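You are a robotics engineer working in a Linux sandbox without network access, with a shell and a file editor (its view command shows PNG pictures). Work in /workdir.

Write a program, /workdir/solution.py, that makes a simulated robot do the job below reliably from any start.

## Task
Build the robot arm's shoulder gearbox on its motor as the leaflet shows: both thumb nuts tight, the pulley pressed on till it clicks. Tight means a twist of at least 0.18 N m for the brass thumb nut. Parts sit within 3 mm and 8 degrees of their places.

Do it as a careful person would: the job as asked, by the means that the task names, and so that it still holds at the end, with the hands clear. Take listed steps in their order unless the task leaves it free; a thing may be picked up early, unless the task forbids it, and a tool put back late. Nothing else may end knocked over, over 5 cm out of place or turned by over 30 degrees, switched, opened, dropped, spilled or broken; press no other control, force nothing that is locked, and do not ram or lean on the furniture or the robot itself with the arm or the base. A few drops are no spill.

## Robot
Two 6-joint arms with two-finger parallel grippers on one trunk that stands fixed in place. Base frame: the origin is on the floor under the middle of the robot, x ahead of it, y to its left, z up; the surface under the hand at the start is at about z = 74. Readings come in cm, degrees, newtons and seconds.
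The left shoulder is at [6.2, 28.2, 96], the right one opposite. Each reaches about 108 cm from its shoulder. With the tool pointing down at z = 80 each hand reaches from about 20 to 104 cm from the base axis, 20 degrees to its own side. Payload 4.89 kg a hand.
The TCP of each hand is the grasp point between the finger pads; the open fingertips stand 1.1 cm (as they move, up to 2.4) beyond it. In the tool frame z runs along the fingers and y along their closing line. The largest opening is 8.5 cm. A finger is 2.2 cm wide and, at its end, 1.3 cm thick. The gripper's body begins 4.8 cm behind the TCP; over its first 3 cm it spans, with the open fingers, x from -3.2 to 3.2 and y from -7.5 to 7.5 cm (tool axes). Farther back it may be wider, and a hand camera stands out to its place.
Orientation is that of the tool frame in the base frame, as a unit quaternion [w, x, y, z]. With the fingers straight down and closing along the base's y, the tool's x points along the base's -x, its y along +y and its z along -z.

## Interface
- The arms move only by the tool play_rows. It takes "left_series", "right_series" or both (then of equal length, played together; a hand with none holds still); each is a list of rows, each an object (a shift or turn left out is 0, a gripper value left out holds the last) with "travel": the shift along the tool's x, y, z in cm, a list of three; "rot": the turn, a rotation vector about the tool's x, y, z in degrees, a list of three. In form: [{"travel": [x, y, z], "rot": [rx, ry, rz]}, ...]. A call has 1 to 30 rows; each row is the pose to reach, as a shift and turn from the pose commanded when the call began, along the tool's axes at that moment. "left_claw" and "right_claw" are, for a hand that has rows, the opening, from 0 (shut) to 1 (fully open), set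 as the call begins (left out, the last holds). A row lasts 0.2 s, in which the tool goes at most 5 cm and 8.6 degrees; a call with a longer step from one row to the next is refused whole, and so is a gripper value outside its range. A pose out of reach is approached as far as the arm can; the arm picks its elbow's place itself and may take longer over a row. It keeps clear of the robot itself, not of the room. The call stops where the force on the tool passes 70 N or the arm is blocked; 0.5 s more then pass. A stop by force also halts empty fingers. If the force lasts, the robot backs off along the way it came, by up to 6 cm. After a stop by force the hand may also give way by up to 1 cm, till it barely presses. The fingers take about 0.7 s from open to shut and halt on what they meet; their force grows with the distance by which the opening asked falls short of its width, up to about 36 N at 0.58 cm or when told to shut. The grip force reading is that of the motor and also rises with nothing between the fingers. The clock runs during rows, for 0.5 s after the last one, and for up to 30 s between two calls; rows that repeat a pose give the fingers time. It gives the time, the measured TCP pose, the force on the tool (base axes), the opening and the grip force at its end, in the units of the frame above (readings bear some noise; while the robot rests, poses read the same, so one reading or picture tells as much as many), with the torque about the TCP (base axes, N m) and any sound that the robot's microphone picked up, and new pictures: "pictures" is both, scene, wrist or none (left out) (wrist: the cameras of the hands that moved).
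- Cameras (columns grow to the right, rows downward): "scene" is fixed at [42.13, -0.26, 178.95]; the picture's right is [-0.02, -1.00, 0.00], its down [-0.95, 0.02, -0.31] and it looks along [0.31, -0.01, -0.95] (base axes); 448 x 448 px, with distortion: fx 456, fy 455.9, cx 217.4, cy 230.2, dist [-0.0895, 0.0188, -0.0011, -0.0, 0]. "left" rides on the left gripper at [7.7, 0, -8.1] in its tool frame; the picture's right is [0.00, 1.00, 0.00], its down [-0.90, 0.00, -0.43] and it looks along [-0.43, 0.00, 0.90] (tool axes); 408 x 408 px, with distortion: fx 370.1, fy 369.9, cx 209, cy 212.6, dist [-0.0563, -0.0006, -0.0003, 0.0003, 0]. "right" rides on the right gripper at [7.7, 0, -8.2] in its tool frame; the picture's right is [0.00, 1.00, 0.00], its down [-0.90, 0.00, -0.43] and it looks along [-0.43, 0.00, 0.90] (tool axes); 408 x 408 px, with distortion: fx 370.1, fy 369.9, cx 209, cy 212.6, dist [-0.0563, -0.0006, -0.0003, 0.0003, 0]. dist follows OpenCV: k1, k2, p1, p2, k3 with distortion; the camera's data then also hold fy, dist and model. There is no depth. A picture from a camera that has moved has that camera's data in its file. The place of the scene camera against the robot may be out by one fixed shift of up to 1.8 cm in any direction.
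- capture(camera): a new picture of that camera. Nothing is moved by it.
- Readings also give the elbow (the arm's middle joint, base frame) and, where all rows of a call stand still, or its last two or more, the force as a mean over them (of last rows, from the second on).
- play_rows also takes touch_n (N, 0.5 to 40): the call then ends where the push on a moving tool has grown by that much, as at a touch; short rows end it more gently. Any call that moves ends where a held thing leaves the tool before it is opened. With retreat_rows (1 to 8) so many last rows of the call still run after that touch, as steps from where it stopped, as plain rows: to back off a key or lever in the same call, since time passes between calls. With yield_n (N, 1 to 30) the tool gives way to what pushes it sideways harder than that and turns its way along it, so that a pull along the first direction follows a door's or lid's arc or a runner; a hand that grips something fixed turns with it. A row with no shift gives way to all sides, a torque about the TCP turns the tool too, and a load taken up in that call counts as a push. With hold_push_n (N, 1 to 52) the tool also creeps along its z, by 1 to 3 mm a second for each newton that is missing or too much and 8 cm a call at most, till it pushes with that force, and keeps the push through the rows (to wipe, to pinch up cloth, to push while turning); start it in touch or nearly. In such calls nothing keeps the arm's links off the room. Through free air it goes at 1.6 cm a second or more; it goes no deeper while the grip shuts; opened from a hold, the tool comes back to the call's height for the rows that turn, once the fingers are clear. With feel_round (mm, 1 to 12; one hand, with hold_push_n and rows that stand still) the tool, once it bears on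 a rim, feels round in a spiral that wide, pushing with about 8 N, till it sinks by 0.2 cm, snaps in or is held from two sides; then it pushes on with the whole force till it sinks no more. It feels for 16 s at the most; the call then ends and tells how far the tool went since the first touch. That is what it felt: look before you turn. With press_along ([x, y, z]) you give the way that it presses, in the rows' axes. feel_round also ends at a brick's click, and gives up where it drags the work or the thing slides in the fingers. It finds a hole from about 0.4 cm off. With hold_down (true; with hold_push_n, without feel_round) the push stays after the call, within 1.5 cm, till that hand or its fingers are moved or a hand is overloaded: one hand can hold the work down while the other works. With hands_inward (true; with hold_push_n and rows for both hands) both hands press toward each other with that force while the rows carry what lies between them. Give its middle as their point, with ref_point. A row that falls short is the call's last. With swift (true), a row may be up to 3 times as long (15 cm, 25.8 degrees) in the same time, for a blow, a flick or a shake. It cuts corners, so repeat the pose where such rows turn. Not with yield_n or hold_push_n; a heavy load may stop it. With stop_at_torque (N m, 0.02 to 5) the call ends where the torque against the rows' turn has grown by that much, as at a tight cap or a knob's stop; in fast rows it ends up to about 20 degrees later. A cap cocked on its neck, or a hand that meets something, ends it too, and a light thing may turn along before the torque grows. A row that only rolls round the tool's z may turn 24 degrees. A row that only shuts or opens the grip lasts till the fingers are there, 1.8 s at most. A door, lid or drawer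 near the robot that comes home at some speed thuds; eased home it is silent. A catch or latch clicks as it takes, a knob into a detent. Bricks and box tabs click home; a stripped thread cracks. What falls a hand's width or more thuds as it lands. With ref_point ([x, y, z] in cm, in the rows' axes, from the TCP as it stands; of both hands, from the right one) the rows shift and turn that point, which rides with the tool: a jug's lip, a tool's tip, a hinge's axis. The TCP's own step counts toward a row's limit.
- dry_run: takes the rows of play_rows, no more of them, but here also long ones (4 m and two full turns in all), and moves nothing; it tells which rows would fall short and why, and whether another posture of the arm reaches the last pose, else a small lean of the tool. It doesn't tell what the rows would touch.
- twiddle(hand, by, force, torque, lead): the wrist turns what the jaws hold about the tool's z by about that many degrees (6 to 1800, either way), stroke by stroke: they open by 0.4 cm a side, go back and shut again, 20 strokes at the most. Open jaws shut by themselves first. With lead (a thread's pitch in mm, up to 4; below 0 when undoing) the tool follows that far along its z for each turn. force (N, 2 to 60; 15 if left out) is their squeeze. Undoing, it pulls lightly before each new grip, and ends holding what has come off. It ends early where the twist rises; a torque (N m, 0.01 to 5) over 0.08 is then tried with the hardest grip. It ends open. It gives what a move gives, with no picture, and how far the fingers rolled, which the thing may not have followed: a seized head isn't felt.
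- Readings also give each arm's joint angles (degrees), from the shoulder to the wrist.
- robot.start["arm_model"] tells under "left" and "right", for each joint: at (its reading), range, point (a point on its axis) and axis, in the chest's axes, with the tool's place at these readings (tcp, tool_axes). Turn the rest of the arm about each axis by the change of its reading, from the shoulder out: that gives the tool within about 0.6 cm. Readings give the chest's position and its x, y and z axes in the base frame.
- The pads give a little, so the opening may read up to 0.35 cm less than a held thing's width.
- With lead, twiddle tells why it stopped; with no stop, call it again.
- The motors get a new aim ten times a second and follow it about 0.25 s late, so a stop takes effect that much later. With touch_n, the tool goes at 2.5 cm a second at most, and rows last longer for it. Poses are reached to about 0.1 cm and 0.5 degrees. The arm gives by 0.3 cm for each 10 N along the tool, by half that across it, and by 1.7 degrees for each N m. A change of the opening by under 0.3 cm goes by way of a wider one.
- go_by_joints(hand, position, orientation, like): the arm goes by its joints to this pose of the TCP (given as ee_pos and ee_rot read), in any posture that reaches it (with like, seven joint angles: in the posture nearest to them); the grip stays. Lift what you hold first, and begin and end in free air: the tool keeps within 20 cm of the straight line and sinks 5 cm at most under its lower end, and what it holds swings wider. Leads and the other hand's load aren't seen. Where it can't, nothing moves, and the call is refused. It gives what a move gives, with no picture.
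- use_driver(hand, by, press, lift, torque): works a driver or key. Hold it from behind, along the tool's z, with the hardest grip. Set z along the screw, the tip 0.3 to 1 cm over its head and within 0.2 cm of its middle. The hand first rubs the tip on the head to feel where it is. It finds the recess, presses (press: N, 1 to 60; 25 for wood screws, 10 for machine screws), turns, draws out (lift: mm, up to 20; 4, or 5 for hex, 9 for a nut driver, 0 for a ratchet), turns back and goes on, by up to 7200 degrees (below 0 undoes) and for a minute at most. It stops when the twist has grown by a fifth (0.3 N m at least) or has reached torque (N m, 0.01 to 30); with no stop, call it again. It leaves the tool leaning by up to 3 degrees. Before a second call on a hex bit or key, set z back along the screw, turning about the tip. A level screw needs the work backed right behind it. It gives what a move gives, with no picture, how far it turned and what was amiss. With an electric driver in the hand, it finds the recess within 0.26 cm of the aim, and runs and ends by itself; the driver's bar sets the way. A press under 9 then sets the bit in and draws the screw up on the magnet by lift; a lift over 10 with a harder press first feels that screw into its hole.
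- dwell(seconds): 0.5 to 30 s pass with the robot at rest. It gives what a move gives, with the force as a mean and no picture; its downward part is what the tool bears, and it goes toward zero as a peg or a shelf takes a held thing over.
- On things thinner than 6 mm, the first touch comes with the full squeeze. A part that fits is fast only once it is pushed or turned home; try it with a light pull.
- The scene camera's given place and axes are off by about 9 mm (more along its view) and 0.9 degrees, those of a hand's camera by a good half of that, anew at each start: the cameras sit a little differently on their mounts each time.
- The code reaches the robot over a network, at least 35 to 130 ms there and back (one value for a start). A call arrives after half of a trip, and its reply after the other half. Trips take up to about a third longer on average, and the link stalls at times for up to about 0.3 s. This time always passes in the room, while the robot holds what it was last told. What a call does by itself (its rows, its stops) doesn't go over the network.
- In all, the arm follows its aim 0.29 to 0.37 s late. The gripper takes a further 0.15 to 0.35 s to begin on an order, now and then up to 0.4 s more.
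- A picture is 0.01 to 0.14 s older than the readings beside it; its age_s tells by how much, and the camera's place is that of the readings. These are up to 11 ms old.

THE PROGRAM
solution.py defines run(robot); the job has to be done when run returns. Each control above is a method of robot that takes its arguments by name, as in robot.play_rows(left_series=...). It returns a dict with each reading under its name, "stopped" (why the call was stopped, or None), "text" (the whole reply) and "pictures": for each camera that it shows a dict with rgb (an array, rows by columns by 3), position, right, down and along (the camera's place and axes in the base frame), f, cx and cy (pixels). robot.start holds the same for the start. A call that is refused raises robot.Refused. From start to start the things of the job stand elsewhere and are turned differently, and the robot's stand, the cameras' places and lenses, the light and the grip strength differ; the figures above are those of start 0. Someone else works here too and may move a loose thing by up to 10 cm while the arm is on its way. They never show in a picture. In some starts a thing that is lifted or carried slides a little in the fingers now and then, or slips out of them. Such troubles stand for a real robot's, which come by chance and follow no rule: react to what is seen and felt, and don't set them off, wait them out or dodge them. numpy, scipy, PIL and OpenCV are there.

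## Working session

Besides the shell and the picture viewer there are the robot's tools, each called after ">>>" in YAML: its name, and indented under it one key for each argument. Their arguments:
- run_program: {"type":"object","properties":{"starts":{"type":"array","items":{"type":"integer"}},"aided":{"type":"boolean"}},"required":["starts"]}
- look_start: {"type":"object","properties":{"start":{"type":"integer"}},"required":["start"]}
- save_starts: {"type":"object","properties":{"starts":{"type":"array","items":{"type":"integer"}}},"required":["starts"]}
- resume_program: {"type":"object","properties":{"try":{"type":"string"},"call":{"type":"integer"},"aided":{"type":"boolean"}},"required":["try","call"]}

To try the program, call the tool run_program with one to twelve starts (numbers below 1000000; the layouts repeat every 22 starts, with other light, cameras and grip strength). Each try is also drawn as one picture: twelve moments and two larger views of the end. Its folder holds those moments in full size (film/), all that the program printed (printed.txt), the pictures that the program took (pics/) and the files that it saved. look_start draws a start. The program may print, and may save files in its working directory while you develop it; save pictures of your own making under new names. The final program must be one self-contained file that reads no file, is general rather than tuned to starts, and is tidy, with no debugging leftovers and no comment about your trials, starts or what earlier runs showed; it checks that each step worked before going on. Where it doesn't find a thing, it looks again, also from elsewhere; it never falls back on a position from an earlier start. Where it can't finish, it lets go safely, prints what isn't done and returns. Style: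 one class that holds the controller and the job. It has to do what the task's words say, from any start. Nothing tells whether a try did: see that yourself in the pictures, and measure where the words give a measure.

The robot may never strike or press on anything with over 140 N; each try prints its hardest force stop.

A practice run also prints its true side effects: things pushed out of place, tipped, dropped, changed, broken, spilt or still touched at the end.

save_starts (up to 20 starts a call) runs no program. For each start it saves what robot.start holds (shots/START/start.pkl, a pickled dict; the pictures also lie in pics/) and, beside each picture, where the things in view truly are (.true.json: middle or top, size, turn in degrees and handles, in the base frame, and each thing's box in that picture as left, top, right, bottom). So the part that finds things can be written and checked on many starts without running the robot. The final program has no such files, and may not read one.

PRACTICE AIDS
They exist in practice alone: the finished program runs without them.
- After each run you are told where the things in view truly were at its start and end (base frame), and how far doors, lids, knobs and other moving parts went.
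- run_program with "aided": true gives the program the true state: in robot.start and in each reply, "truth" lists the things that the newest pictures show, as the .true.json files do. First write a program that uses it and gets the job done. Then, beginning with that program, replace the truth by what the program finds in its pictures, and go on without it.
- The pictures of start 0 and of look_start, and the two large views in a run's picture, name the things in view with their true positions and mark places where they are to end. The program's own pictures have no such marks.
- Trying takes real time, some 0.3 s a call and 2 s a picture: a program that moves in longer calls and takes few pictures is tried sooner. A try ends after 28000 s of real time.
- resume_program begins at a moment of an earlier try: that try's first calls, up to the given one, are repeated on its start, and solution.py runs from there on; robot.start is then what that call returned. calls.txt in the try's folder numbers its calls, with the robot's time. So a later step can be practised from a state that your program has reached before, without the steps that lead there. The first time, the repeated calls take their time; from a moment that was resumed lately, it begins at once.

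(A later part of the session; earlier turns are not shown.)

```bash
cd /workdir/dev; cat a_head.py c_class.py
```

```text
"""Builds the shoulder gearbox on its motor, following the leaflet. Units: cm, degrees, N."""
from itertools import product
from types import SimpleNamespace as Record

import cv2
import numpy as np
from scipy import ndimage
from scipy.optimize import least_squares
from scipy.spatial import cKDTree
from scipy.spatial.distance import cdist
from scipy.spatial.transform import Rotation

HANDS = ("left", "right")
UP = np.array([0.0, 0.0, 1.0])
TABLE_Z = 74.0

# The arm: shoulder-to-wrist length in use, the wrist's offsets, and the last joint's range in use.
ARM_LENGTH, WRIST_SIDE, WRIST_STEP, TOOL_LENGTH, ROLL_RANGE = 81.0, 13.4, 10.0, 24.2, 166.0
WRIST_RADIUS, CARRY_STEP = 6.5, 2.0
FULL_OPENING, JITTER, COMPLIANCE = 8.5, 0.055, np.array([0.015, 0.015, 0.03])
TOOL_DOWN = np.diag([-1.0, 1.0, -1.0])
CAMERA_PLACE = np.array([7.7, 0.0, -8.1])
CAMERA_AXES = Rotation.from_euler("zy", [90.0, -25.52], degrees=True).as_matrix()

# The motor. Heights count from the top of its plate, angles from the direction of its cam.
PLATE_HEIGHT, CAM_OFFSET, RING_RADIUS, HOLE_RADIUS, STUD_RADIUS = 6.4, 0.3, 3.2, 0.63, 5.8
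CAM_TIP, STANDOFF_TOP, COVER_TOP, BOSS_TOP, STUD_TOP, SHAFT_TOP = 1.9, 2.4, 3.0, 4.0, 4.3, 6.0
PIN_FOOT, ROTOR_FOOT, BEARING_FOOT, PULLEY_FOOT = -1.0, 0.45, 3.35, 4.78
THREAD_LENGTH, THREAD_PITCH, NUT_TORQUES = 0.75, 0.125, (0.3, 0.3, 0.3, 0.25, 0.25, 0.22, 0.22, 0.2)
BASE_HEIGHT, BLOCK_HEIGHT = 1.0, 1.5
SIXTHS = np.arange(6) * 60.0


def turn(axis, degrees):
    return Rotation.from_euler(axis, degrees, degrees=True).as_matrix()


def spin(vector):
    """The rotation matrix of a rotation vector in degrees."""
    return Rotation.from_rotvec(vector, degrees=True).as_matrix()


def spin_of(matrix):
    return Rotation.from_matrix(matrix).as_rotvec(degrees=True)


def attitude(yaw, lean=0.0):
    """The tool's axes. A negative lean points the fingers away from the camera's side."""
    return turn("z", yaw) @ turn("y", lean) @ TOOL_DOWN


def wrap(angle, period=360.0):
    return (angle + period / 2) % period - period / 2


def polar(radius, angle, z=0.0):
    radius, angle, z = np.broadcast_arrays(radius, np.radians(angle), z)
    return np.stack([radius * np.cos(angle), radius * np.sin(angle), z], -1)


def unit(vector):
    return vector / np.linalg.norm(vector, axis=-1, keepdims=True)


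def fingertip(opening):
    """How far the fingertips stand beyond the TCP."""
    return float(np.interp(opening, [0.0, 1.7, 3.46, 5.13, 6.82, 8.5], [2.39, 2.42, 2.33, 2.08, 1.68, 1.1]))


def hand_boxes(opening, inner=None):
    """The hand as boxes (low corner, high corner) in the tool frame; y stands for both sides."""
    half, tip = opening / 2, fingertip(opening)
    gap = half if inner is None else inner / 2
    return np.array([
        [[-1.1, gap, tip - 4.0], [1.1, half + 1.35, fingertip(2 * gap)]],
        [[-1.5, gap, tip - 6.5], [1.5, max(half + 3.1, 4.2), tip - 4.0]],
        [[-1.7, half + 1.0, -9.5], [1.7, 7.5, -3.2]],
        [[-2.2, 0.0, -10.0], [2.2, 7.5, -4.8]],
        [[-5.7, 0.0, -13.0], [9.8, 2.0, -8.1]],
        [[-5.0, 0.0, -32.0], [5.0, 5.0, -10.0]],
    ])


def circles(centres, radius, count, outward=True):
    """Points on level circles, and their normals."""
    normals = polar(1.0, np.arange(count) * 360.0 / count)
    centres = np.reshape(centres, (-1, 1, 3)).astype(float)
    points = (centres + radius * normals).reshape(-1, 3)
    return points, np.tile(normals if outward else -normals, (len(centres), 1))


def project(view, points):
    """Pixels of points of the base frame."""
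    local = (np.asarray(points) - view.position) @ view.axes
    depth = np.maximum(local[..., 2], 0.1)
    x, y = np.clip(local[..., 0] / depth, -1.5, 1.5), np.clip(local[..., 1] / depth, -1.5, 1.5)
    k1, k2, p1, p2, k3 = view.dist
    r = x * x + y * y
    gain = 1 + r * (k1 + r * (k2 + r * k3))
    u = x * gain + 2 * p1 * x * y + p2 * (r + 2 * x * x)
    v = y * gain + p1 * (r + 2 * y * y) + 2 * p2 * x * y
    return np.stack([u, v], -1) * view.focal + view.centre


def sample(image, pixels):
    return ndimage.map_coordinates(image, [pixels[..., 1], pixels[..., 0]], order=1, mode="nearest")


def find_edges(view, image, points, normals, reach, ridge=False):
    """Near each model point, the pixel where the image falls most steeply along the normal
    (or peaks, for a ridge). Gives the pixels, the normals in the picture and the contrasts."""
    pixels = project(view, points)
    tangent = unit(project(view, points + 0.01 * np.cross(UP, normals)) - pixels)
    across = np.stack([tangent[:, 1], -tangent[:, 0]], -1)
    across *= np.sign(((project(view, points + 0.01 * normals) - pixels) * across).sum(1))[:, None]
    steps = np.arange(-reach - 3, reach + 3.01, 0.25)
    profile = sample(image, pixels[:, None] + steps[None, :, None] * across[:, None])
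    if ridge:
        response = -64 * ndimage.gaussian_filter1d(profile, 6, axis=1, order=2, mode="nearest")
    else:
        response = -4 * ndimage.gaussian_filter1d(profile, 3, axis=1, order=1, mode="nearest")
    best, each = response[:, 12:-12].argmax(1) + 12, np.arange(len(points))
    before, peak, after = (response[each, best + k] for k in (-1, 0, 1))
    good = (peak >= before) & (peak >= after) & (peak > 0) & (sample(view.clear, pixels) > 0.99)
    shift = steps[best] + good * 0.125 * (before - after) / np.minimum(before - 2 * peak + after, -1e-9)
    return pixels + shift[:, None] * across, across, peak * good


def level_grid(centre, half, cell):
    """A square of points on a level plane, indexed by x and y."""
    ticks = np.arange(-round(half / cell), round(half / cell) + 1) * cell
    x, y = np.meshgrid(ticks, ticks, indexing="ij")
    return np.asarray(centre) + np.stack([x, y, 0 * x], -1)


def largest(mask):
    """The largest connected piece of a mask."""
    labels, count = ndimage.label(mask)
    return labels == 1 + np.argmax(np.bincount(labels.ravel(), minlength=2)[1:])


def convex(mask):
    """The convex hull of a mask."""
    hull = cv2.convexHull(cv2.findNonZero(mask.astype(np.uint8)))
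    return cv2.fillConvexPoly(np.zeros(mask.shape, np.uint8), hull, 1) > 0


class Unfinished(Exception):
    """A step could not be done."""


class Mishap(Exception):
    """Something got in the way of a step, which may be tried again."""


class GearboxJob:
    """The controller of both arms and the job."""

    def __init__(self, robot):
        self.robot = robot
        self.now = robot.start
        chest = np.array(self.now["chest position"])
        self.shoulder = {h: chest + self.now["arm_model"][h]["point"][0] for h in HANDS}
        self.aim = {h: self.pose(h) for h in HANDS}
        self.doubt = {h: 1.0 for h in HANDS}
        self.mount = {h: np.zeros(6) for h in HANDS}
        self.table_z = TABLE_Z
        self.working = "left"
        self.motor = self.table = self.block = self.fixtures = self.held = self.set_down = None
        self.parts, self.fitted, self.setbacks, self.blocked = [], [], [], []
        self.clicked = self.slid = False
        self.cruise = TABLE_Z + 19.5

    # ------------------------------------------------------------------ arms

    def order(self, control, /, **arguments):
        """Runs one of the robot's controls and takes up its readings."""
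        try:
            self.now = control(**arguments)
        except self.robot.Refused as refusal:
            raise Mishap(f"a call was refused: {refusal}") from refusal
        self.clicked |= any(sound in self.now["text"] for sound in ("snap", "click"))

    def pose(self, hand):
        w, x, y, z = self.now[hand + "_ee_rot"]
        return np.array(self.now[hand + "_ee_pos"]), Rotation.from_quat([x, y, z, w]).as_matrix()

    def opening(self, hand):
        return self.now[hand + "_grip_width"]

    def bearing_of(self, hand, point):
        """The heading of the arm's plane when its wrist is over the point."""
        dx, dy = (point - self.shoulder[hand])[:2]
        side = np.arcsin(WRIST_SIDE / max(np.hypot(dx, dy), 20.0))
        return np.degrees(np.arctan2(dy, dx) + (side if hand == "left" else -side))

    def wrist(self, hand, position, axes):
        """At a tool pose: the middle of the wrist's first joint, its axis, and the link that leaves it."""
        centre = position - TOOL_LENGTH * axes[:, 2]
        normal = polar(1.0, self.bearing_of(hand, centre) + 90)
        link = unit(np.cross(axes[:, 2], normal))
        return centre - WRIST_STEP * link, normal, link

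    def arm_state(self, hand, position, axes):
        """The shoulder-to-wrist distance and the wrist's roll at a tool pose."""
        joint, normal, link = self.wrist(hand, position, axes)
        span = joint - self.shoulder[hand]
        stretch = np.linalg.norm(span - (span @ normal) * normal)
        return stretch, np.degrees(np.arctan2(link @ axes[:, 1], -link @ axes[:, 0]))

    def reaches(self, hand, position, axes):
        stretch, roll = self.arm_state(hand, position, axes)
        return stretch <= ARM_LENGTH and abs(roll) <= ROLL_RANGE

    def ease(self, hand, position, axes, pivot):
        """The pose, leant about the pivot just far enough for the arm to reach it."""
        hinge = polar(1.0, self.bearing_of(hand, position) - 90)
        for angle in np.arange(0.0, 50.0, 0.25):
            lean = spin(hinge * angle)
            eased = pivot + lean @ (position - pivot), lean @ axes
            if self.arm_state(hand, *eased)[0] <= ARM_LENGTH:
                break
        return eased

    def force(self, hand):
        return np.array(self.now[hand + "_force"])

    def unloaded(self, hand):
        """The pose that the tool would take if nothing pushed on it."""
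        position, axes = self.pose(hand)
        give = axes @ (self.force(hand) @ axes * COMPLIANCE)
        return position - give, spin(-1.7 * np.array(self.now[hand + "_ft_torque"])) @ axes

    def play(self, hand, poses, opening=None, **options):
        """Goes through the poses, a row each. Tells whether it got to the last without a touch."""
        for first in range(0, len(poses), 30):
            origin, frame = self.aim[hand]
            part = poses[first:first + 30]
            options[hand + "_series"] = [
                {"travel": (frame.T @ (p - origin)).tolist(), "rot": spin_of(frame.T @ r).tolist()} for p, r in part]
            if opening is not None:
                options[hand + "_claw"] = float(np.clip(opening / FULL_OPENING, 0.0, 1.0))
            self.order(self.robot.play_rows, **options)
            position, axes = self.unloaded(hand)
            goal, length = part[-1][0], np.linalg.norm(part[-1][0] - origin)
            if self.now["stopped"] and length > 0.05:
                goal = origin + (goal - origin) * ((position - origin) @ (goal - origin)) / length ** 2
            # The commanded pose drifts with the length of a call, and the tool jitters about it.
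            self.doubt[hand] += (0.04 * length) ** 2 + (np.linalg.norm(position - goal) > 0.3)
            trust = self.doubt[hand] / (self.doubt[hand] + JITTER ** 2)
            self.doubt[hand] *= 1.0 - trust
            self.aim[hand] = goal + trust * (position - goal), axes
            if self.held and self.opening(self.held.hand) < self.held.width - 0.5:
                raise Mishap(f"the {self.held.kind} slipped out of the fingers")
            if self.now["stopped"] and "touch_n" not in options:
                raise Mishap(self.now["stopped"])
            if self.now["stopped"]:
                return False
        return True

    def call(self, control, hand, /, **arguments):
        """Runs a control that finds its own way, and takes up the pose in which it ends."""
        self.order(control, **arguments)
        self.aim[hand], self.doubt[hand] = self.unloaded(hand), 1.0

    def angles(self, hand, position, axes):
        """Yaw, lean and side lean of a pose, the yaw counted the way that the wrist can roll."""
        angles = Rotation.from_matrix(axes @ TOOL_DOWN).as_euler("ZYX", degrees=True)
        heading = self.bearing_of(hand, position)
        angles[0] = heading + wrap(angles[0] - heading)
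        return angles

    def line(self, hand, start, goal, step):
        """Poses along the straight way to the goal, leant about the held part's foot where they are out of reach."""
        (origin, frame), (position, axes) = start, goal
        pivot = self.held.offset if self.held and self.held.hand == hand else np.zeros(3)
        first, last = self.angles(hand, origin, frame), self.angles(hand, position, axes)
        count = max(1, np.ceil(np.linalg.norm(position - origin) / step), np.ceil(np.linalg.norm(last - first) / 7.5))
        while True:
            poses = [(origin, frame)]
            for share in np.arange(1, count + 1) / count:
                r = Rotation.from_euler("ZYX", first + share * (last - first), degrees=True).as_matrix() @ TOOL_DOWN
                p = origin + share * (position - origin)
                poses.append(self.ease(hand, p, r, p + r @ pivot))
            if all(np.linalg.norm(q - p) < 4.8 and np.linalg.norm(spin_of(r.T @ s)) < 8.3
                   for (p, r), (q, s) in zip(poses, poses[1:])):
                return poses[1:]
            count = np.ceil(count * 1.3)

    def move(self, hand, position, axes=None, step=4.0, **options):
        axes = self.aim[hand][1] if axes is None else axes
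        return self.play(hand, self.line(hand, self.aim[hand], (position, axes), step), **options)

    def creep(self, hand, position, axes=None, touch=5.0, **options):
        """Goes to the pose in short calls, which are exact. Tells whether it got there untouched."""
        start = self.aim[hand][0]
        count = max(1, int(np.ceil(np.linalg.norm(position - start) / 0.55)))
        for left in range(count - 1, -1, -1):
            goal = position + UP * (start - position)[2] * left / count
            if not self.move(hand, goal, axes, step=0.2, touch_n=touch, **options) or self.force(hand)[2] > touch:
                return False
        return True

    def travel(self, hand, position, axes, height, **options):
        """Goes up to the height, across, and down to the pose."""
        origin, frame = self.aim[hand]
        height = max(height, position[2])
        if origin[2] < height - 0.5:
            self.move(hand, np.r_[origin[:2], height], frame)
        self.move(hand, np.r_[position[:2], height], axes, **options)
        if position[2] < height:
            self.move(hand, position, axes)

    def park(self, hand):
        home = self.shoulder[hand] + [46.0, 14.0 if hand == "left" else -14.0, 4.0]
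        if np.linalg.norm(self.aim[hand][0] - home) > 2.0:
            self.travel(hand, home, attitude(0.0), self.cruise)

    def use(self, hand):
        """Clears the way for this hand."""
        self.park("right" if hand == "left" else "left")
        self.working = hand

    # --------------------------------------------------------------- cameras

    def look(self, hand):
        """A picture from the hand's camera, with the tool's pose at that moment."""
        self.order(self.robot.play_rows, **{hand + "_series": [{}]}, pictures="wrist")
        picture = self.now["pictures"][hand]
        told = Rotation.from_matrix(np.array([picture[k] for k in ("right", "down", "along")]).T).as_matrix()
        view = Record(hand=hand, rgb=picture["rgb"].astype(np.float32), dist=picture["dist"],
                      focal=np.array([picture["f"], picture["fy"]]), centre=np.array([picture["cx"], picture["cy"]]),
                      tcp=self.pose(hand)[0], tool=told @ CAMERA_AXES.T, opening=self.opening(hand))
        self.place_camera(view, self.mount[hand])
        self.mask_fingers(view)
        return view

    @staticmethod
    def place_camera(view, mount):
        view.position = view.tcp + view.tool @ (CAMERA_PLACE + mount[:3])
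        view.axes = view.tool @ CAMERA_AXES @ spin(mount[3:])

    @staticmethod
    def mask_fingers(view):
        """Sets view.clear: 1 where the picture shows neither the fingers nor its own border."""
        view.clear = np.zeros(view.rgb.shape[:2], np.float32)
        view.clear[3:-3, 3:-3] = 1.0
        for box in hand_boxes(view.opening)[:2]:
            corners = np.array([[x, y, z] for x in box[:, 0] for y in box[:, 1] for z in box[:, 2]])
            for side in (1, -1):
                pixels = project(view, view.tcp + (corners * [1, side, 1]) @ view.tool.T)
                cv2.fillConvexPoly(view.clear, cv2.convexHull(pixels.round().astype(np.int32)), 0.0)
        view.clear = cv2.erode(view.clear, np.ones((5, 5), np.uint8))

    def facing(self, hand, target, distance, yaw, lean):
        """The tool pose in which the camera faces the target."""
        axes = attitude(yaw, lean)
        position = target - axes @ (CAMERA_PLACE + self.mount[hand][:3] + distance * CAMERA_AXES[:, 2])
        return self.ease(hand, position, axes, target)

    # ----------------------------------------------------------------- motor

    def on_motor(self, radius=0.0, angle=0.0, z=0.0):
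        return self.motor.place + polar(radius, self.motor.yaw + angle, z)

    def match_plate(self, view, place, yaws, half):
        """Slides and turns the ring of holes over the picture. Gives contrast, place and yaw."""
        shade = np.log(cv2.GaussianBlur(view.rgb.mean(2), (0, 0), 1.2) + 8.0)
        cell = 0.08
        grid = level_grid(place, half + 4.4, cell)
        plane = sample(shade, project(view, grid))
        distance = np.linalg.norm(level_grid([0, 0, 0], 0.96, cell), axis=2)
        inside, rim = (distance < 0.52) * 1.0, ((distance > 0.72) & (distance < 0.95)) * 1.0
        contrast = np.clip(cv2.filter2D(plane, -1, rim / rim.sum() - inside / inside.sum()), -0.45, 0.45)
        middle, count = len(grid) // 2, round(half / cell)
        best = (-np.inf, None, None)
        for yaw in yaws:
            offsets = np.round(polar(RING_RADIUS / cell, yaw + np.arange(7) * 360 / 7)[:, :2]).astype(int) + middle
            score = np.mean([contrast[i - count:i + count + 1, j - count:j + count + 1] for i, j in offsets], 0)
            score = ndimage.gaussian_filter(score, 1.5)
            if score.max() > best[0]:
                i, j = np.unravel_index(score.argmax(), score.shape)
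                best = score.max(), grid[middle - count + i, middle - count + j], yaw
        return best

    def find_motor(self):
        """Looks over the table for the motor, then from close by for the way that it is turned."""
        turns = np.arange(0.0, 360 / 7, 2.0)
        for x, y in ((80, 8), (80, -16), (80, 30), (92, 0), (70, 0)):
            hand = "left" if y >= 0 else "right"
            self.use(hand)
            centre = np.array([x, y, self.table_z + PLATE_HEIGHT])
            self.travel(hand, *self.facing(hand, centre, 40.0, 0.0, 0.0), self.table_z + 22.0, opening=FULL_OPENING)
            contrast, place, _ = self.match_plate(self.look(hand), centre, turns, 20.0)
            if contrast < 0.3:
                continue
            hand = self.nearest(place)
            self.use(hand)
            self.travel(hand, *self.facing(hand, place, 24.0, 0.0, 0.0), self.table_z + 20.0, opening=FULL_OPENING)
            view = self.look(hand)
            contrast, place, yaw = self.match_plate(view, place, turns, 2.5)
            if contrast < 0.3:
                continue
            yaws = yaw + np.arange(7) * 360 / 7
            red = cv2.GaussianBlur(view.rgb[..., 0], (0, 0), 2.0)
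            shine = [np.min([sample(red, project(view, place + polar(r, a, np.linspace(2.4, 4.0, 6)))).mean()
                             for r in (STUD_RADIUS, -STUD_RADIUS)]) for a in yaws]
            self.motor = Record(place=place, yaw=wrap(yaws[np.argmax(shine)]))
            return hand
        raise Unfinished("the motor was not found")

    def calibrate(self, first):
        """Looks at the motor's holes from many sides, then solves for both camera mounts and the motor."""
        views = []
        for hand in sorted(HANDS, key=lambda h: h != first):
            self.use(hand)
            heading = self.bearing_of(hand, self.motor.place)
            for distance, yaw, lean in ((26, 0, 0), (20, 0, -25), (20, 70, 0), (20, 140, 0), (22, 60, 18),
                                        (17, 0, 10), (20, -70, 0), (20, -140, 0), (22, -60, -18)):
                position, axes = self.facing(hand, self.motor.place, distance, heading + yaw, lean)
                self.travel(hand, position, axes, self.motor.place[2] + 9.0, opening=FULL_OPENING)
                view = self.look(hand)
                contrast, place, yaw = self.match_plate(view, self.motor.place, self.motor.yaw + np.arange(-3, 4), 2.2)
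                if contrast > 0.2:
                    view.holes = project(view, place + polar(RING_RADIUS, yaw + np.arange(7) * 360 / 7))
                    views.append(view)
                    self.adjust(views, 0)
            if sum(view.hand == hand for view in views) < 5:
                raise Unfinished(f"the {hand} camera could not be calibrated")
        for reach in (3.0, 2.0, 1.5):
            self.adjust(views, reach)
        self.table_z = self.motor.place[2] - PLATE_HEIGHT

    def adjust(self, views, reach):
        """One least-squares fit of mounts and motor: to the holes' middles, or with a reach to their rims."""
        def holes(values):
            return values[12:15] + polar(RING_RADIUS, values[15] + np.arange(7) * 360 / 7)

        def misfit(values):
            rims = circles(holes(values), values[16], 24)[0]
            errors = [values[:12] * 0.3, [(values[14] - TABLE_Z - PLATE_HEIGHT) * 20.0, values[16] - HOLE_RADIUS]]
            for view, (pixels, across, contrast) in zip(views, edges):
                self.place_camera(view, values[:6] if view.hand == "left" else values[6:12])
                if reach:
                    errors.append(((project(view, rims) - pixels) * across).sum(1) * (contrast > 1.0))
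                else:
                    errors.append((project(view, holes(values)) - view.holes).ravel() * 0.5)
            return np.concatenate(errors)

        values = np.r_[self.mount["left"], self.mount["right"], self.motor.place, self.motor.yaw, HOLE_RADIUS]
        model = circles(holes(values), HOLE_RADIUS, 24, outward=False)
        edges = [find_edges(view, view.rgb.mean(2), *model, reach) for view in views]
        values = least_squares(misfit, values, loss="soft_l1", f_scale=0.5, x_scale="jac", ftol=1e-5).x
        self.mount = {"left": values[:6], "right": values[6:12]}
        self.motor = Record(place=values[12:15], yaw=values[15])
```

```bash
cd /workdir/dev; cat b_parts.py
```

```text
def joined(*outlines):
    return tuple(np.concatenate(arrays) for arrays in zip(*outlines))


def lozenge(middle, end, z):
    """The outline of the cover or of the motor's plate: a middle circle tapering to two ends."""
    flank = np.degrees(np.arccos((middle - end) / STUD_RADIUS))
    share = np.linspace(0.0, 1.0, 8)[1:-1, None]
    points, normals = [], []
    for angle in np.arange(0.0, 360.0, 15.0):
        at_end = abs(wrap(angle, 180.0)) < flank
        centre = [np.sign(np.cos(np.radians(angle))) * STUD_RADIUS * at_end, 0.0, z]
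        points.append([centre + polar(end if at_end else middle, angle)])
        normals.append([polar(1.0, angle)])
    for angle in (flank, -flank, 180 + flank, 180 - flank):
        tip = polar(end, angle, z) + [np.sign(np.cos(np.radians(angle))) * STUD_RADIUS, 0.0, 0.0]
        points.append(share * tip + (1 - share) * polar(middle, angle, z))
        normals.append(np.tile(polar(1.0, angle), (len(share), 1)))
    return np.concatenate(points), np.concatenate(normals)


def lobes(z):
    """The outline of the six-lobed disc: a cycloid less the radius of the ring pins."""
    t = np.arange(72) * 5.0
    path = polar(RING_RADIUS, t, z) + polar(CAM_OFFSET, 7 * t)
    normals = unit(polar(RING_RADIUS, t) + polar(7 * CAM_OFFSET, 7 * t))
    return path - 0.68 * normals, normals


def bar(length, width, z):
    """The outline of a rectangle that lies along x."""
    sides = [([x, s * width / 2, z], [0.0, s, 0.0]) for x in np.linspace(-0.42, 0.42, 10) * length for s in (1, -1)]
    ends = [([s * length / 2, y, z], [s, 0.0, 0.0]) for y in np.linspace(-0.3, 0.3, 6) * width for s in (1, -1)]
    return tuple(np.array(column) for column in zip(*(sides + ends)))


def column(x, radius, low, high):
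    """Points on an upright cylinder that stands at x."""
    heights = np.linspace(low, high, int((high - low) / 0.7) + 2)
    return circles([[x, 0.0, z] for z in heights], radius, int(8 + 8 * radius))[0]


def slab(length, width, low, high):
    """Points on the bottom and the top of a box that lies along x."""
    x, y = (np.linspace(-size / 2, size / 2, int(size / 0.7) + 2) for size in (length, width))
    return np.stack(np.meshgrid(x, y, [low, high]), -1).reshape(-1, 3)


def upright(colours, radius, width, grip, face, body, **changes):
    """A kind of loose part; its place is the middle of its foot. Its face is matched in the colours, from the score
    least on. Its body, and its shape as the tint shows it, are made of convex pieces; period is the turn that makes
    it look the same. The fingers close on width, with their tips grip over the foot and up to slack off its middle,
    in the direction across if that is given. It can slide so far down the fingers and still be held."""
    usual = dict(colours=colours, radius=radius, width=width, grip=grip, face=face, body=body, shape=body, tilt=0.0,
                 foot=np.zeros(3), tint=colours[0], least=0.55, period=0, across=None, slack=0.7, slide=0.8)
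    return Record(**{**usual, **changes})


def tipped(kind, tilt, pivot, grip, back, then, **changes):
    """The part tilted about its y axis, with the point pivot of its axis over its place. Taken at back along its
    x axis and turned in the air, it is set down as the kind then."""
    spec, axes = PARTS[kind], turn("y", tilt)
    foot = -pivot * axes[:, 2] * [1.0, 1.0, 0.0] - (np.concatenate(spec.body) @ axes[2]).min() * UP
    body = [foot + piece @ axes.T for piece in spec.body]
    pose = dict(tilt=tilt, foot=foot, body=body, shape=body[:1], grip=grip, back=back, then=then, face=None,
                radius=np.linalg.norm(np.concatenate(body)[:, :2], axis=1).max(),
                period=0 if tilt == 180 else 360, across=None if tilt == 180 else 90.0)
    return Record(**{**vars(spec), **pose, **changes})


PARTS = {
    "cover": upright(["white"], 7.0, 3.4, 0.8, least=0.6, period=180,
                     face=joined(lozenge(4.1, 1.2, 0.6), circles(polar(STUD_RADIUS, [0, 180], 0.6), 0.47, 16, False)),
                     body=[np.r_[lozenge(4.1, 1.2, 0.0)[0], lozenge(4.1, 1.2, 0.6)[0]], column(0, 1.7, 0.6, 1.6)]),
    "pulley": upright(["white"], 2.1, 4.2, 0.5, period=60,
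                      face=joined(circles([0, 0, 1.8], 2.1, 72), circles(polar(1.15, SIXTHS, 1.8), 0.2, 6, False)),
                      body=[column(0, 2.1, 0.0, 1.8)], shape=[column(0, 2.1, 1.5, 1.8)]),
    "disc": upright(["orange", "lit orange"], 2.8, 5.1, 0.3, least=0.5, period=60, across=30.0,
                    face=joined(lobes(1.2), circles([0, 0, 1.2], 1.03, 24, False),
                                circles(polar(1.7, SIXTHS, 1.2), 0.52, 12, False)),
                    body=[np.r_[lobes(0.0)[0], lobes(1.2)[0]]]),
    "rotor": upright(["teal"], 2.2, 1.2, 2.6, face=circles([0, 0, 1.4], 2.2, 48), shape=[column(0, 2.2, 0.8, 1.4)],
                     body=[column(0, 2.2, 0.8, 1.4), column(0, 1.9, 0.0, 0.8), column(0, 0.6, 1.4, 5.5)], slide=2.7),
    "nut": upright(["brass"], 1.4, 2.8, 0.4, face=circles([0, 0, 1.4], 1.35, 48), shape=[column(0, 1.4, 1.2, 1.4)],
                   body=[column(0, 1.4, 0.4, 1.4), column(0, 0.8, 0.0, 0.4)]),
    "bearing": upright(["red"], 1.0, 2.0, 0.5, face=circles([0, 0, 1.3], 0.81, 36),
                       body=[column(0, 1.0, 0.0, 1.3)], shape=[column(0, 0.95, 1.2, 1.3)]),
    "pin": upright(["steel", "white"], 0.6, 1.2, 2.45, least=0.8, face=circles([0, 0, 3.36], 0.54, 32),
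                   body=[column(0, 0.6, 0.0, 3.4)], shape=[column(0, 0.6, 3.3, 3.4)], tint="glint"),
}
PARTS.update({
    "lying pin": tipped("pin", 90, 1.7, 0.2, 0.7, "pin", colours=["steel"], least=0.55, period=180, slack=1.3,
                        face=bar(3.4, 0.95, 0.9), shape=[slab(3.3, 0.7, 0.9, 1.0)]),
    "lying bearing": tipped("bearing", 90, 0.65, 0.2, 0.9, "bearing", tint="glint", period=180,
                            shape=[slab(1.3, 1.1, 1.6, 1.7)]),
    "lying nut": tipped("nut", 90, 0.9, 0.2, 0.7, "nut"),
    "lying pulley": tipped("pulley", 90, 0.9, 0.7, 0.7, "pulley", tint="bright"),
    "lying rotor": tipped("rotor", 113, 3.8, 0.2, 0.0, "rotor"),
    "leaning rotor": tipped("rotor", 57, 3.8, 2.0, 0.0, "rotor"),
    "inverted nut": tipped("nut", 180, 0.0, 0.2, 0.2, "lying nut", face=circles([0, 0, 1.0], 1.35, 48)),
    "inverted pulley": tipped("pulley", 180, 0.0, 0.2, 0.0, "lying pulley", face=circles([0, 0, 1.8], 2.1, 72)),
})
BY_ITS_ENDS = Record(width=3.4, grip=0.75, across=0.0, period=180, slack=0.7)
NEEDED = {"bearing": 2, "disc": 1, "pin": 7, "rotor": 1, "cover": 1, "nut": 2, "pulley": 1}
MOTOR_POSTS = [column(0, 0.3, 0.0, CAM_TIP)] + [
    post for x in (STUD_RADIUS, -STUD_RADIUS)
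    for post in (column(x, 0.7, 0.0, STANDOFF_TOP), column(x, 0.4, STANDOFF_TOP, STUD_TOP))]
MOTOR_BODY = MOTOR_POSTS + [
    np.concatenate([lozenge(4.5, 1.3, z)[0] for z in (0.0, -0.8, -1.6)]),
    column(0, 4.0, -PLATE_HEIGHT, 0.0), slab(16.0, 11.2, -PLATE_HEIGHT, BASE_HEIGHT - PLATE_HEIGHT)]
UNDER_PLATE = np.concatenate([lozenge(4.5, 1.3, z)[0] for z in np.arange(-5.4, -1.6, 0.8)])
SHADES = {"steel": (1, 0, 0), "white": (1, 0, 0), "orange": (1, 0, -0.5), "brass": (1, 0, -1), "teal": (-1, 1.5, -0.5),
          "red": (2, -2, 0)}
CELL = 0.15
LEANS = (0.0, -10.0, -20.0, -30.0, 20.0, 30.0, 40.0, 50.0, 58.0)


def placed(points, thing):
    """Points of a thing's own frame in the base frame."""
    return thing.place + points @ turn("z", thing.yaw).T


def body_of(part):
    """Points on a part, in the base frame."""
    return placed(np.concatenate(PARTS[part.kind].body), part)


def depth_in(mask):
    """How far each cell of the table's grid lies inside the mask; below 0 outside."""
    return CELL * (ndimage.distance_transform_edt(mask) - ndimage.distance_transform_edt(~mask))


def family(kind):
    """The name of a part, whichever way up it is."""
    return kind.split()[-1]


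def kinds_of(name):
    """The ways in which a part may lie that differ in their outline."""
    return [kind for kind, spec in PARTS.items() if family(kind) == name and spec.tilt != 180]


def margin(kind):
    """How far inside the table's mat a part must be: the white rim round it looks like a lying pin."""
    return 0.8 if kind == "lying pin" else -1.0


def height_of(kind):
    return np.concatenate(PARTS[kind].body)[:, 2].max()


def covers(piece, point):
    """Whether a convex piece lies over or under the point."""
    hull = cv2.convexHull(piece[:, :2].astype(np.float32))
    return cv2.pointPolygonTest(hull, (float(point[0]), float(point[1])), False) > 0


def ramp(value, zero, one):
    return np.clip((value - zero) / (one - zero), 0.0, 1.0)


def sort_colours(view):
    """The view, with masks of its colours as judged against the table's, which is the bluest large thing in it."""
    rgb = cv2.GaussianBlur(view.rgb + 4.0, (0, 0), 0.8)
    blueness = cv2.blur(np.log(rgb[..., 2] / rgb[..., 0]), (7, 7))[view.clear > 0]
    view.table = np.median(rgb[view.clear > 0][blueness > np.percentile(blueness, 85) - 0.15], 0)
    red, green, blue = np.moveaxis(np.log(rgb / view.table), -1, 0)
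    warm, verdant = red - blue, green - (red + blue) / 2
    grey = ramp(warm, 0.15, 0.35) * ramp(warm, 0.85, 0.7) * ramp(abs(verdant + 0.03), 0.13, 0.08)
    grey = np.maximum(grey, ramp(rgb.min(2), 205.0, 230.0) * ramp(red, 0.15, 0.3))  # too bright to show a colour
    orange = ramp(warm, 1.0, 1.2) * ramp(verdant, 0.02, -0.05)
    masks = {
        "table": ramp(abs(warm), 0.2, 0.12) * ramp(abs(verdant), 0.12, 0.07),
        "steel": grey * ramp(red, -0.35, -0.1),
        "bright": grey * ramp(red, -0.08, 0.12),
        "glint": grey * ramp(red, -0.25, -0.05) * ramp(red - ndimage.grey_opening(red, 23), 0.18, 0.38),
        "white": grey * ramp(red, 0.15, 0.35),
        "orange": orange,
        "lit orange": orange * ramp(red, 0.15, 0.4),
        "brass": ramp(warm, 0.5, 0.8) * ramp(verdant, 0.1, 0.18),
        "teal": ramp(warm, 0.1, -0.1) * ramp(verdant, 0.12, 0.25),
        "red": ramp(warm, 0.25, 0.45) * ramp(warm, 1.4, 1.1) * ramp(verdant, -0.06, -0.13),
        "wood": ramp(warm, 0.7, 0.85) * ramp(warm, 1.45, 1.25) * ramp(abs(verdant - 0.02), 0.14, 0.09),
    }
    view.masks = {colour: mask.astype(np.float16) for colour, mask in masks.items()}
    view.unclaimed = view.clear.copy()
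    return view


def stencil(kind, yaw, cell):
    """A filter that answers 1 where the part's face lies, turned by the yaw."""
    spec = PARTS[kind]
    points, normals = (array @ turn("z", yaw).T for array in spec.face)
    middle = int((spec.radius + 0.9) / cell)
    kernel = np.zeros((2 * middle + 1,) * 2, np.float32)
    taps = ((0.0, 1.0), (-0.48, -0.5), (0.48, -0.5)) if kind == "bearing" else ((-0.22, 1.0), (0.25, -1.0))
    for offset, weight in taps:
        at = (points + offset * normals)[:, :2] / cell + middle
        low, rest = np.floor(at).astype(int), at % 1.0
        for corner in ((0, 0), (0, 1), (1, 0), (1, 1)):
            np.add.at(kernel, tuple((low + corner).T), weight * (1 - abs(rest - corner)).prod(1) / len(points))
    return kernel


def overlay(views, grid, colours):
    """The colours' masks at the grid's points, as a mean over the views that see them, and the views' weight."""
    total, weight = np.zeros((len(colours),) + grid.shape[:2], np.float32), np.zeros(grid.shape[:2], np.float32)
    for view in views:
        u, v = np.moveaxis(project(view, grid).astype(np.float32), -1, 0)
        steep = -unit(grid - view.position)[..., 2]
        seen = cv2.remap(view.unclaimed, u, v, cv2.INTER_NEAREST) * ramp(steep, 0.5, 1.0).astype(np.float32) ** 2
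        weight += seen
        for layer, colour in zip(total, colours):
            layer += seen * cv2.remap(view.masks[colour].astype(np.float32), u, v, cv2.INTER_LINEAR)
    return total / np.maximum(weight, 1e-3), weight


def match(views, kind, grid, cell):
    """How well a part of the kind, standing at each of the grid's points, explains the views; and its yaw."""
    spec = PARTS[kind]
    masks, _ = overlay(views, grid + spec.face[0][0, 2] * UP, spec.colours)
    best, best_yaw = np.full(grid.shape[:2], -1.0, np.float32), np.zeros(grid.shape[:2])
    for yaw in np.arange(0.0, max(spec.period, 1), 4.0):
        kernel = stencil(kind, yaw, cell)
        score = np.max([cv2.filter2D(mask, -1, kernel, borderType=cv2.BORDER_CONSTANT) for mask in masks], 0)
        best_yaw[score > best] = yaw
        best = np.maximum(best, score)
    return best, best_yaw


def silhouette(view, pieces):
    """The pixels that convex pieces cover."""
    mask = np.zeros(view.clear.shape, np.uint8)
    for piece in filter(len, pieces):
        cv2.fillConvexPoly(mask, cv2.convexHull(project(view, piece).round().astype(np.int32)), 1)
    return mask


def claim(views, thing, body):
    """Keeps the outline of a known thing out of all later matches in these views."""
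    for view in views:
        view.unclaimed *= 1 - silhouette(view, [placed(piece, thing) for piece in body])


def traces(views, kind, grid, heights):
    """Points over the grid at which two views or more show the tint of a part of the kind, the plainest first."""
    spec, cell = PARTS[kind], grid[1, 0, 0] - grid[0, 0, 0]
    spread = 0.4 * np.ptp(spec.shape[0][:, :2], axis=0).min() / cell
    volume = []
    for height in heights:
        layers = [overlay([view], grid + height * UP, [spec.tint]) for view in views]
        layers = np.sort([ndimage.gaussian_filter(masks[0] * (weight > 0.1), spread) for masks, weight in layers], 0)
        volume.append(layers[-2] * (1.0 + layers.mean(0)))
    volume = np.array(volume)
    peaks = np.argwhere((volume == ndimage.maximum_filter(volume, (9, 11, 11))) & (volume > 0.1))
    return [grid[i, j] + heights[k] * UP for k, i, j in sorted(peaks, key=lambda peak: -volume[tuple(peak)])]


def fit_shape(views, kind, point):
    """Moves and turns a part about the point till its shape best covers what has its tint in the views."""
    spec = PARTS[kind]
    middle = np.concatenate(spec.shape).mean(0)
    window = point + column(0, PARTS[family(kind)].radius + 1.7, -1.0, 1.0)
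    patches = []
    for view in views:
        tinted = cv2.morphologyEx(view.masks[spec.tint] * view.unclaimed, cv2.MORPH_CLOSE, np.ones((3, 3), np.uint8))
        patches.append(ndimage.binary_fill_holes(tinted > 0.4) * silhouette(view, [window]))

    def part_at(values):
        return Record(kind=kind, place=values[:3] - turn("z", values[3]) @ middle, yaw=values[3])

    def overlap(values):
        pieces = [placed(piece, part_at(values)) for piece in spec.shape]
        drawn = [silhouette(view, pieces) & (view.unclaimed > 0) for view in views]
        return (sum(np.count_nonzero(a & b) for a, b in zip(drawn, patches))
                / max(1, sum(np.count_nonzero(a | b) for a, b in zip(drawn, patches))))

    fits, period = [], max(spec.period, 1)
    for first in np.arange(0.0, period, 180.0):
        values = max((np.r_[point, first + yaw] for yaw in np.arange(0.0, min(period, 180), 15.0)), key=overlap)
        score = overlap(values)
        for step in (0.5, 0.25, 0.12, 0.06):
            moves = step * np.diag([1.0, 1.0, 2.0, 24.0])[:4 if spec.period else 3]
            while True:
                best, at = max(((overlap(at), at) for at in values + np.r_[moves, -moves]), key=lambda pair: pair[0])
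                if best <= score:
                    break
                score, values = best, at
        fits.append(Record(**vars(part_at(values)), score=score))
    return max(fits, key=lambda part: part.score)


def measure(view, kind, place, yaw):
    """Fits a part's face to the edges in the view. Gives place, yaw and the share of the outline that fits."""
    spec = PARTS[kind]
    points, normals = spec.face
    shade = 100.0 * view.rgb / view.table @ SHADES[spec.colours[0]]

    def outline(values):
        return placed(points + values[3] * normals, Record(place=np.r_[values[:2], place[2]], yaw=values[2]))

    def misfit(values):
        errors = ((project(view, outline(values)) - pixels) * across).sum(1) * weight
        return np.r_[errors, (values - guess) * [1.0, 1.0, 0.01 if spec.period else 100.0, 10.0]]

    values = guess = np.r_[place[:2], yaw, 0.0]
    for reach in (4.0, 2.5, 1.5):
        pixels, across, contrast = find_edges(view, shade, outline(values), normals @ turn("z", values[2]).T, reach,
                                              ridge=kind == "bearing")
        weight = np.clip(contrast / max(np.percentile(contrast, 75), 1e-6), 0.0, 1.0)
        values = least_squares(misfit, values, loss="soft_l1", f_scale=0.4).x
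    share = np.mean((weight > 0.15) & (abs(misfit(values)[:-4]) < 0.8 * weight))
    return np.r_[values[:2], place[2]], values[2], share


def sight(view, kind, place, reach):
    """The best match for a part within the reach of a place, with its score, measured."""
    grid = level_grid(place, PARTS[kind].radius + reach + 1.5, 0.1)
    score, yaws = match([view], kind, grid, 0.1)
    score[np.linalg.norm(grid - place, axis=2) > reach] = -1.0
    cell = np.unravel_index(score.argmax(), score.shape)
    place, yaw, share = measure(view, kind, grid[cell], yaws[cell])
    return Record(kind=kind, place=place, yaw=yaw, score=score[cell], share=share)


def is_inverted(view, part):
    """Whether a nut shows the edge of its hub, or a pulley the side without small holes."""
    name = family(part.kind)
    radii = {"nut": 0.65, "pulley": 0.95}[name] + np.linspace(0.0, 0.4, 9)[:, None]
    shade = sample(view.rgb[..., 0], project(view, part.place + polar(radii, np.arange(72) * 5.0, height_of(name))))
    return bool(np.percentile(shade, 3) < 0.85 * np.median(shade)) == (name == "nut")


def clearance(points, position, axes, boxes):
    """The least distance from the hand's boxes to the points that stand higher than its lowest corner."""
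    tips = boxes[0, 1] * [[1, 1, 1], [1, -1, 1], [-1, 1, 1], [-1, -1, 1]]
    local = (points[points[:, 2] > (position + tips @ axes.T)[:, 2].min() - 0.05] - position) @ axes
    local[:, 1] = abs(local[:, 1])
    outside = np.maximum(boxes[:, None, 0] - local, local - boxes[:, None, 1])
    return np.min(np.linalg.norm(np.maximum(outside, 0.0), axis=2) + np.minimum(outside.max(2), 0.0), initial=9.0)


def grip_pose(hold, place, yaw, lean=0.0):
    """The tool's pose when it holds a part that stands at the place. A leant tool holds by its lowest corner."""
    axes, along = attitude(yaw, lean), np.clip(-lean / 42.0, -1.0, 1.0)
    height = hold.grip + (1.1 - abs(along)) * abs(np.sin(np.radians(lean)))
    return place + height * UP - axes @ [along, 0.0, fingertip(hold.width)], axes


def touch_pose(point, yaw, lean, side):
    """The tool's pose, leant sideways too, in which the lowest part of the shut fingertips is at the point."""
    axes = attitude(yaw, lean) @ turn("x", side)
    return point - axes @ np.r_[np.clip(-2.0 * axes[2, :2], -1.0, 1.0) * [1.0, 1.2], fingertip(0.0)], axes


def find_drive_pins(view, foot):
    """The turn of a held rotor that is seen from the side, and how far it beats any other turn."""
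    side = unit(np.cross(UP, foot - view.position))
    slope = np.linalg.norm([ndimage.gaussian_filter(np.log(layer + 20.0), 0.9, order=(0, 1))
                            for layer in np.moveaxis(view.rgb, -1, 0)], axis=0)
    yaws = np.arange(0.0, 60.0, 0.25)
    flanks = np.array([edge * side + z * UP for edge in (-0.19, 0.19) for z in (0.15, 0.3, 0.45, 0.6)])
    points = foot + polar(1.7, yaws[:, None] + np.arange(6) * 60.0)[:, :, None] + flanks
    score = np.max([np.sqrt(sample(slope, project(view, points + shift * side + lift * UP))).mean((1, 2))
                    for shift in np.arange(-0.3, 0.31, 0.02) for lift in np.arange(-0.3, 0.31, 0.1)], 0)
    yaw = yaws[score.argmax()]
    return yaw, score.max() / score[abs(wrap(yaws - yaw, 60.0)) > 6.0].max()
```

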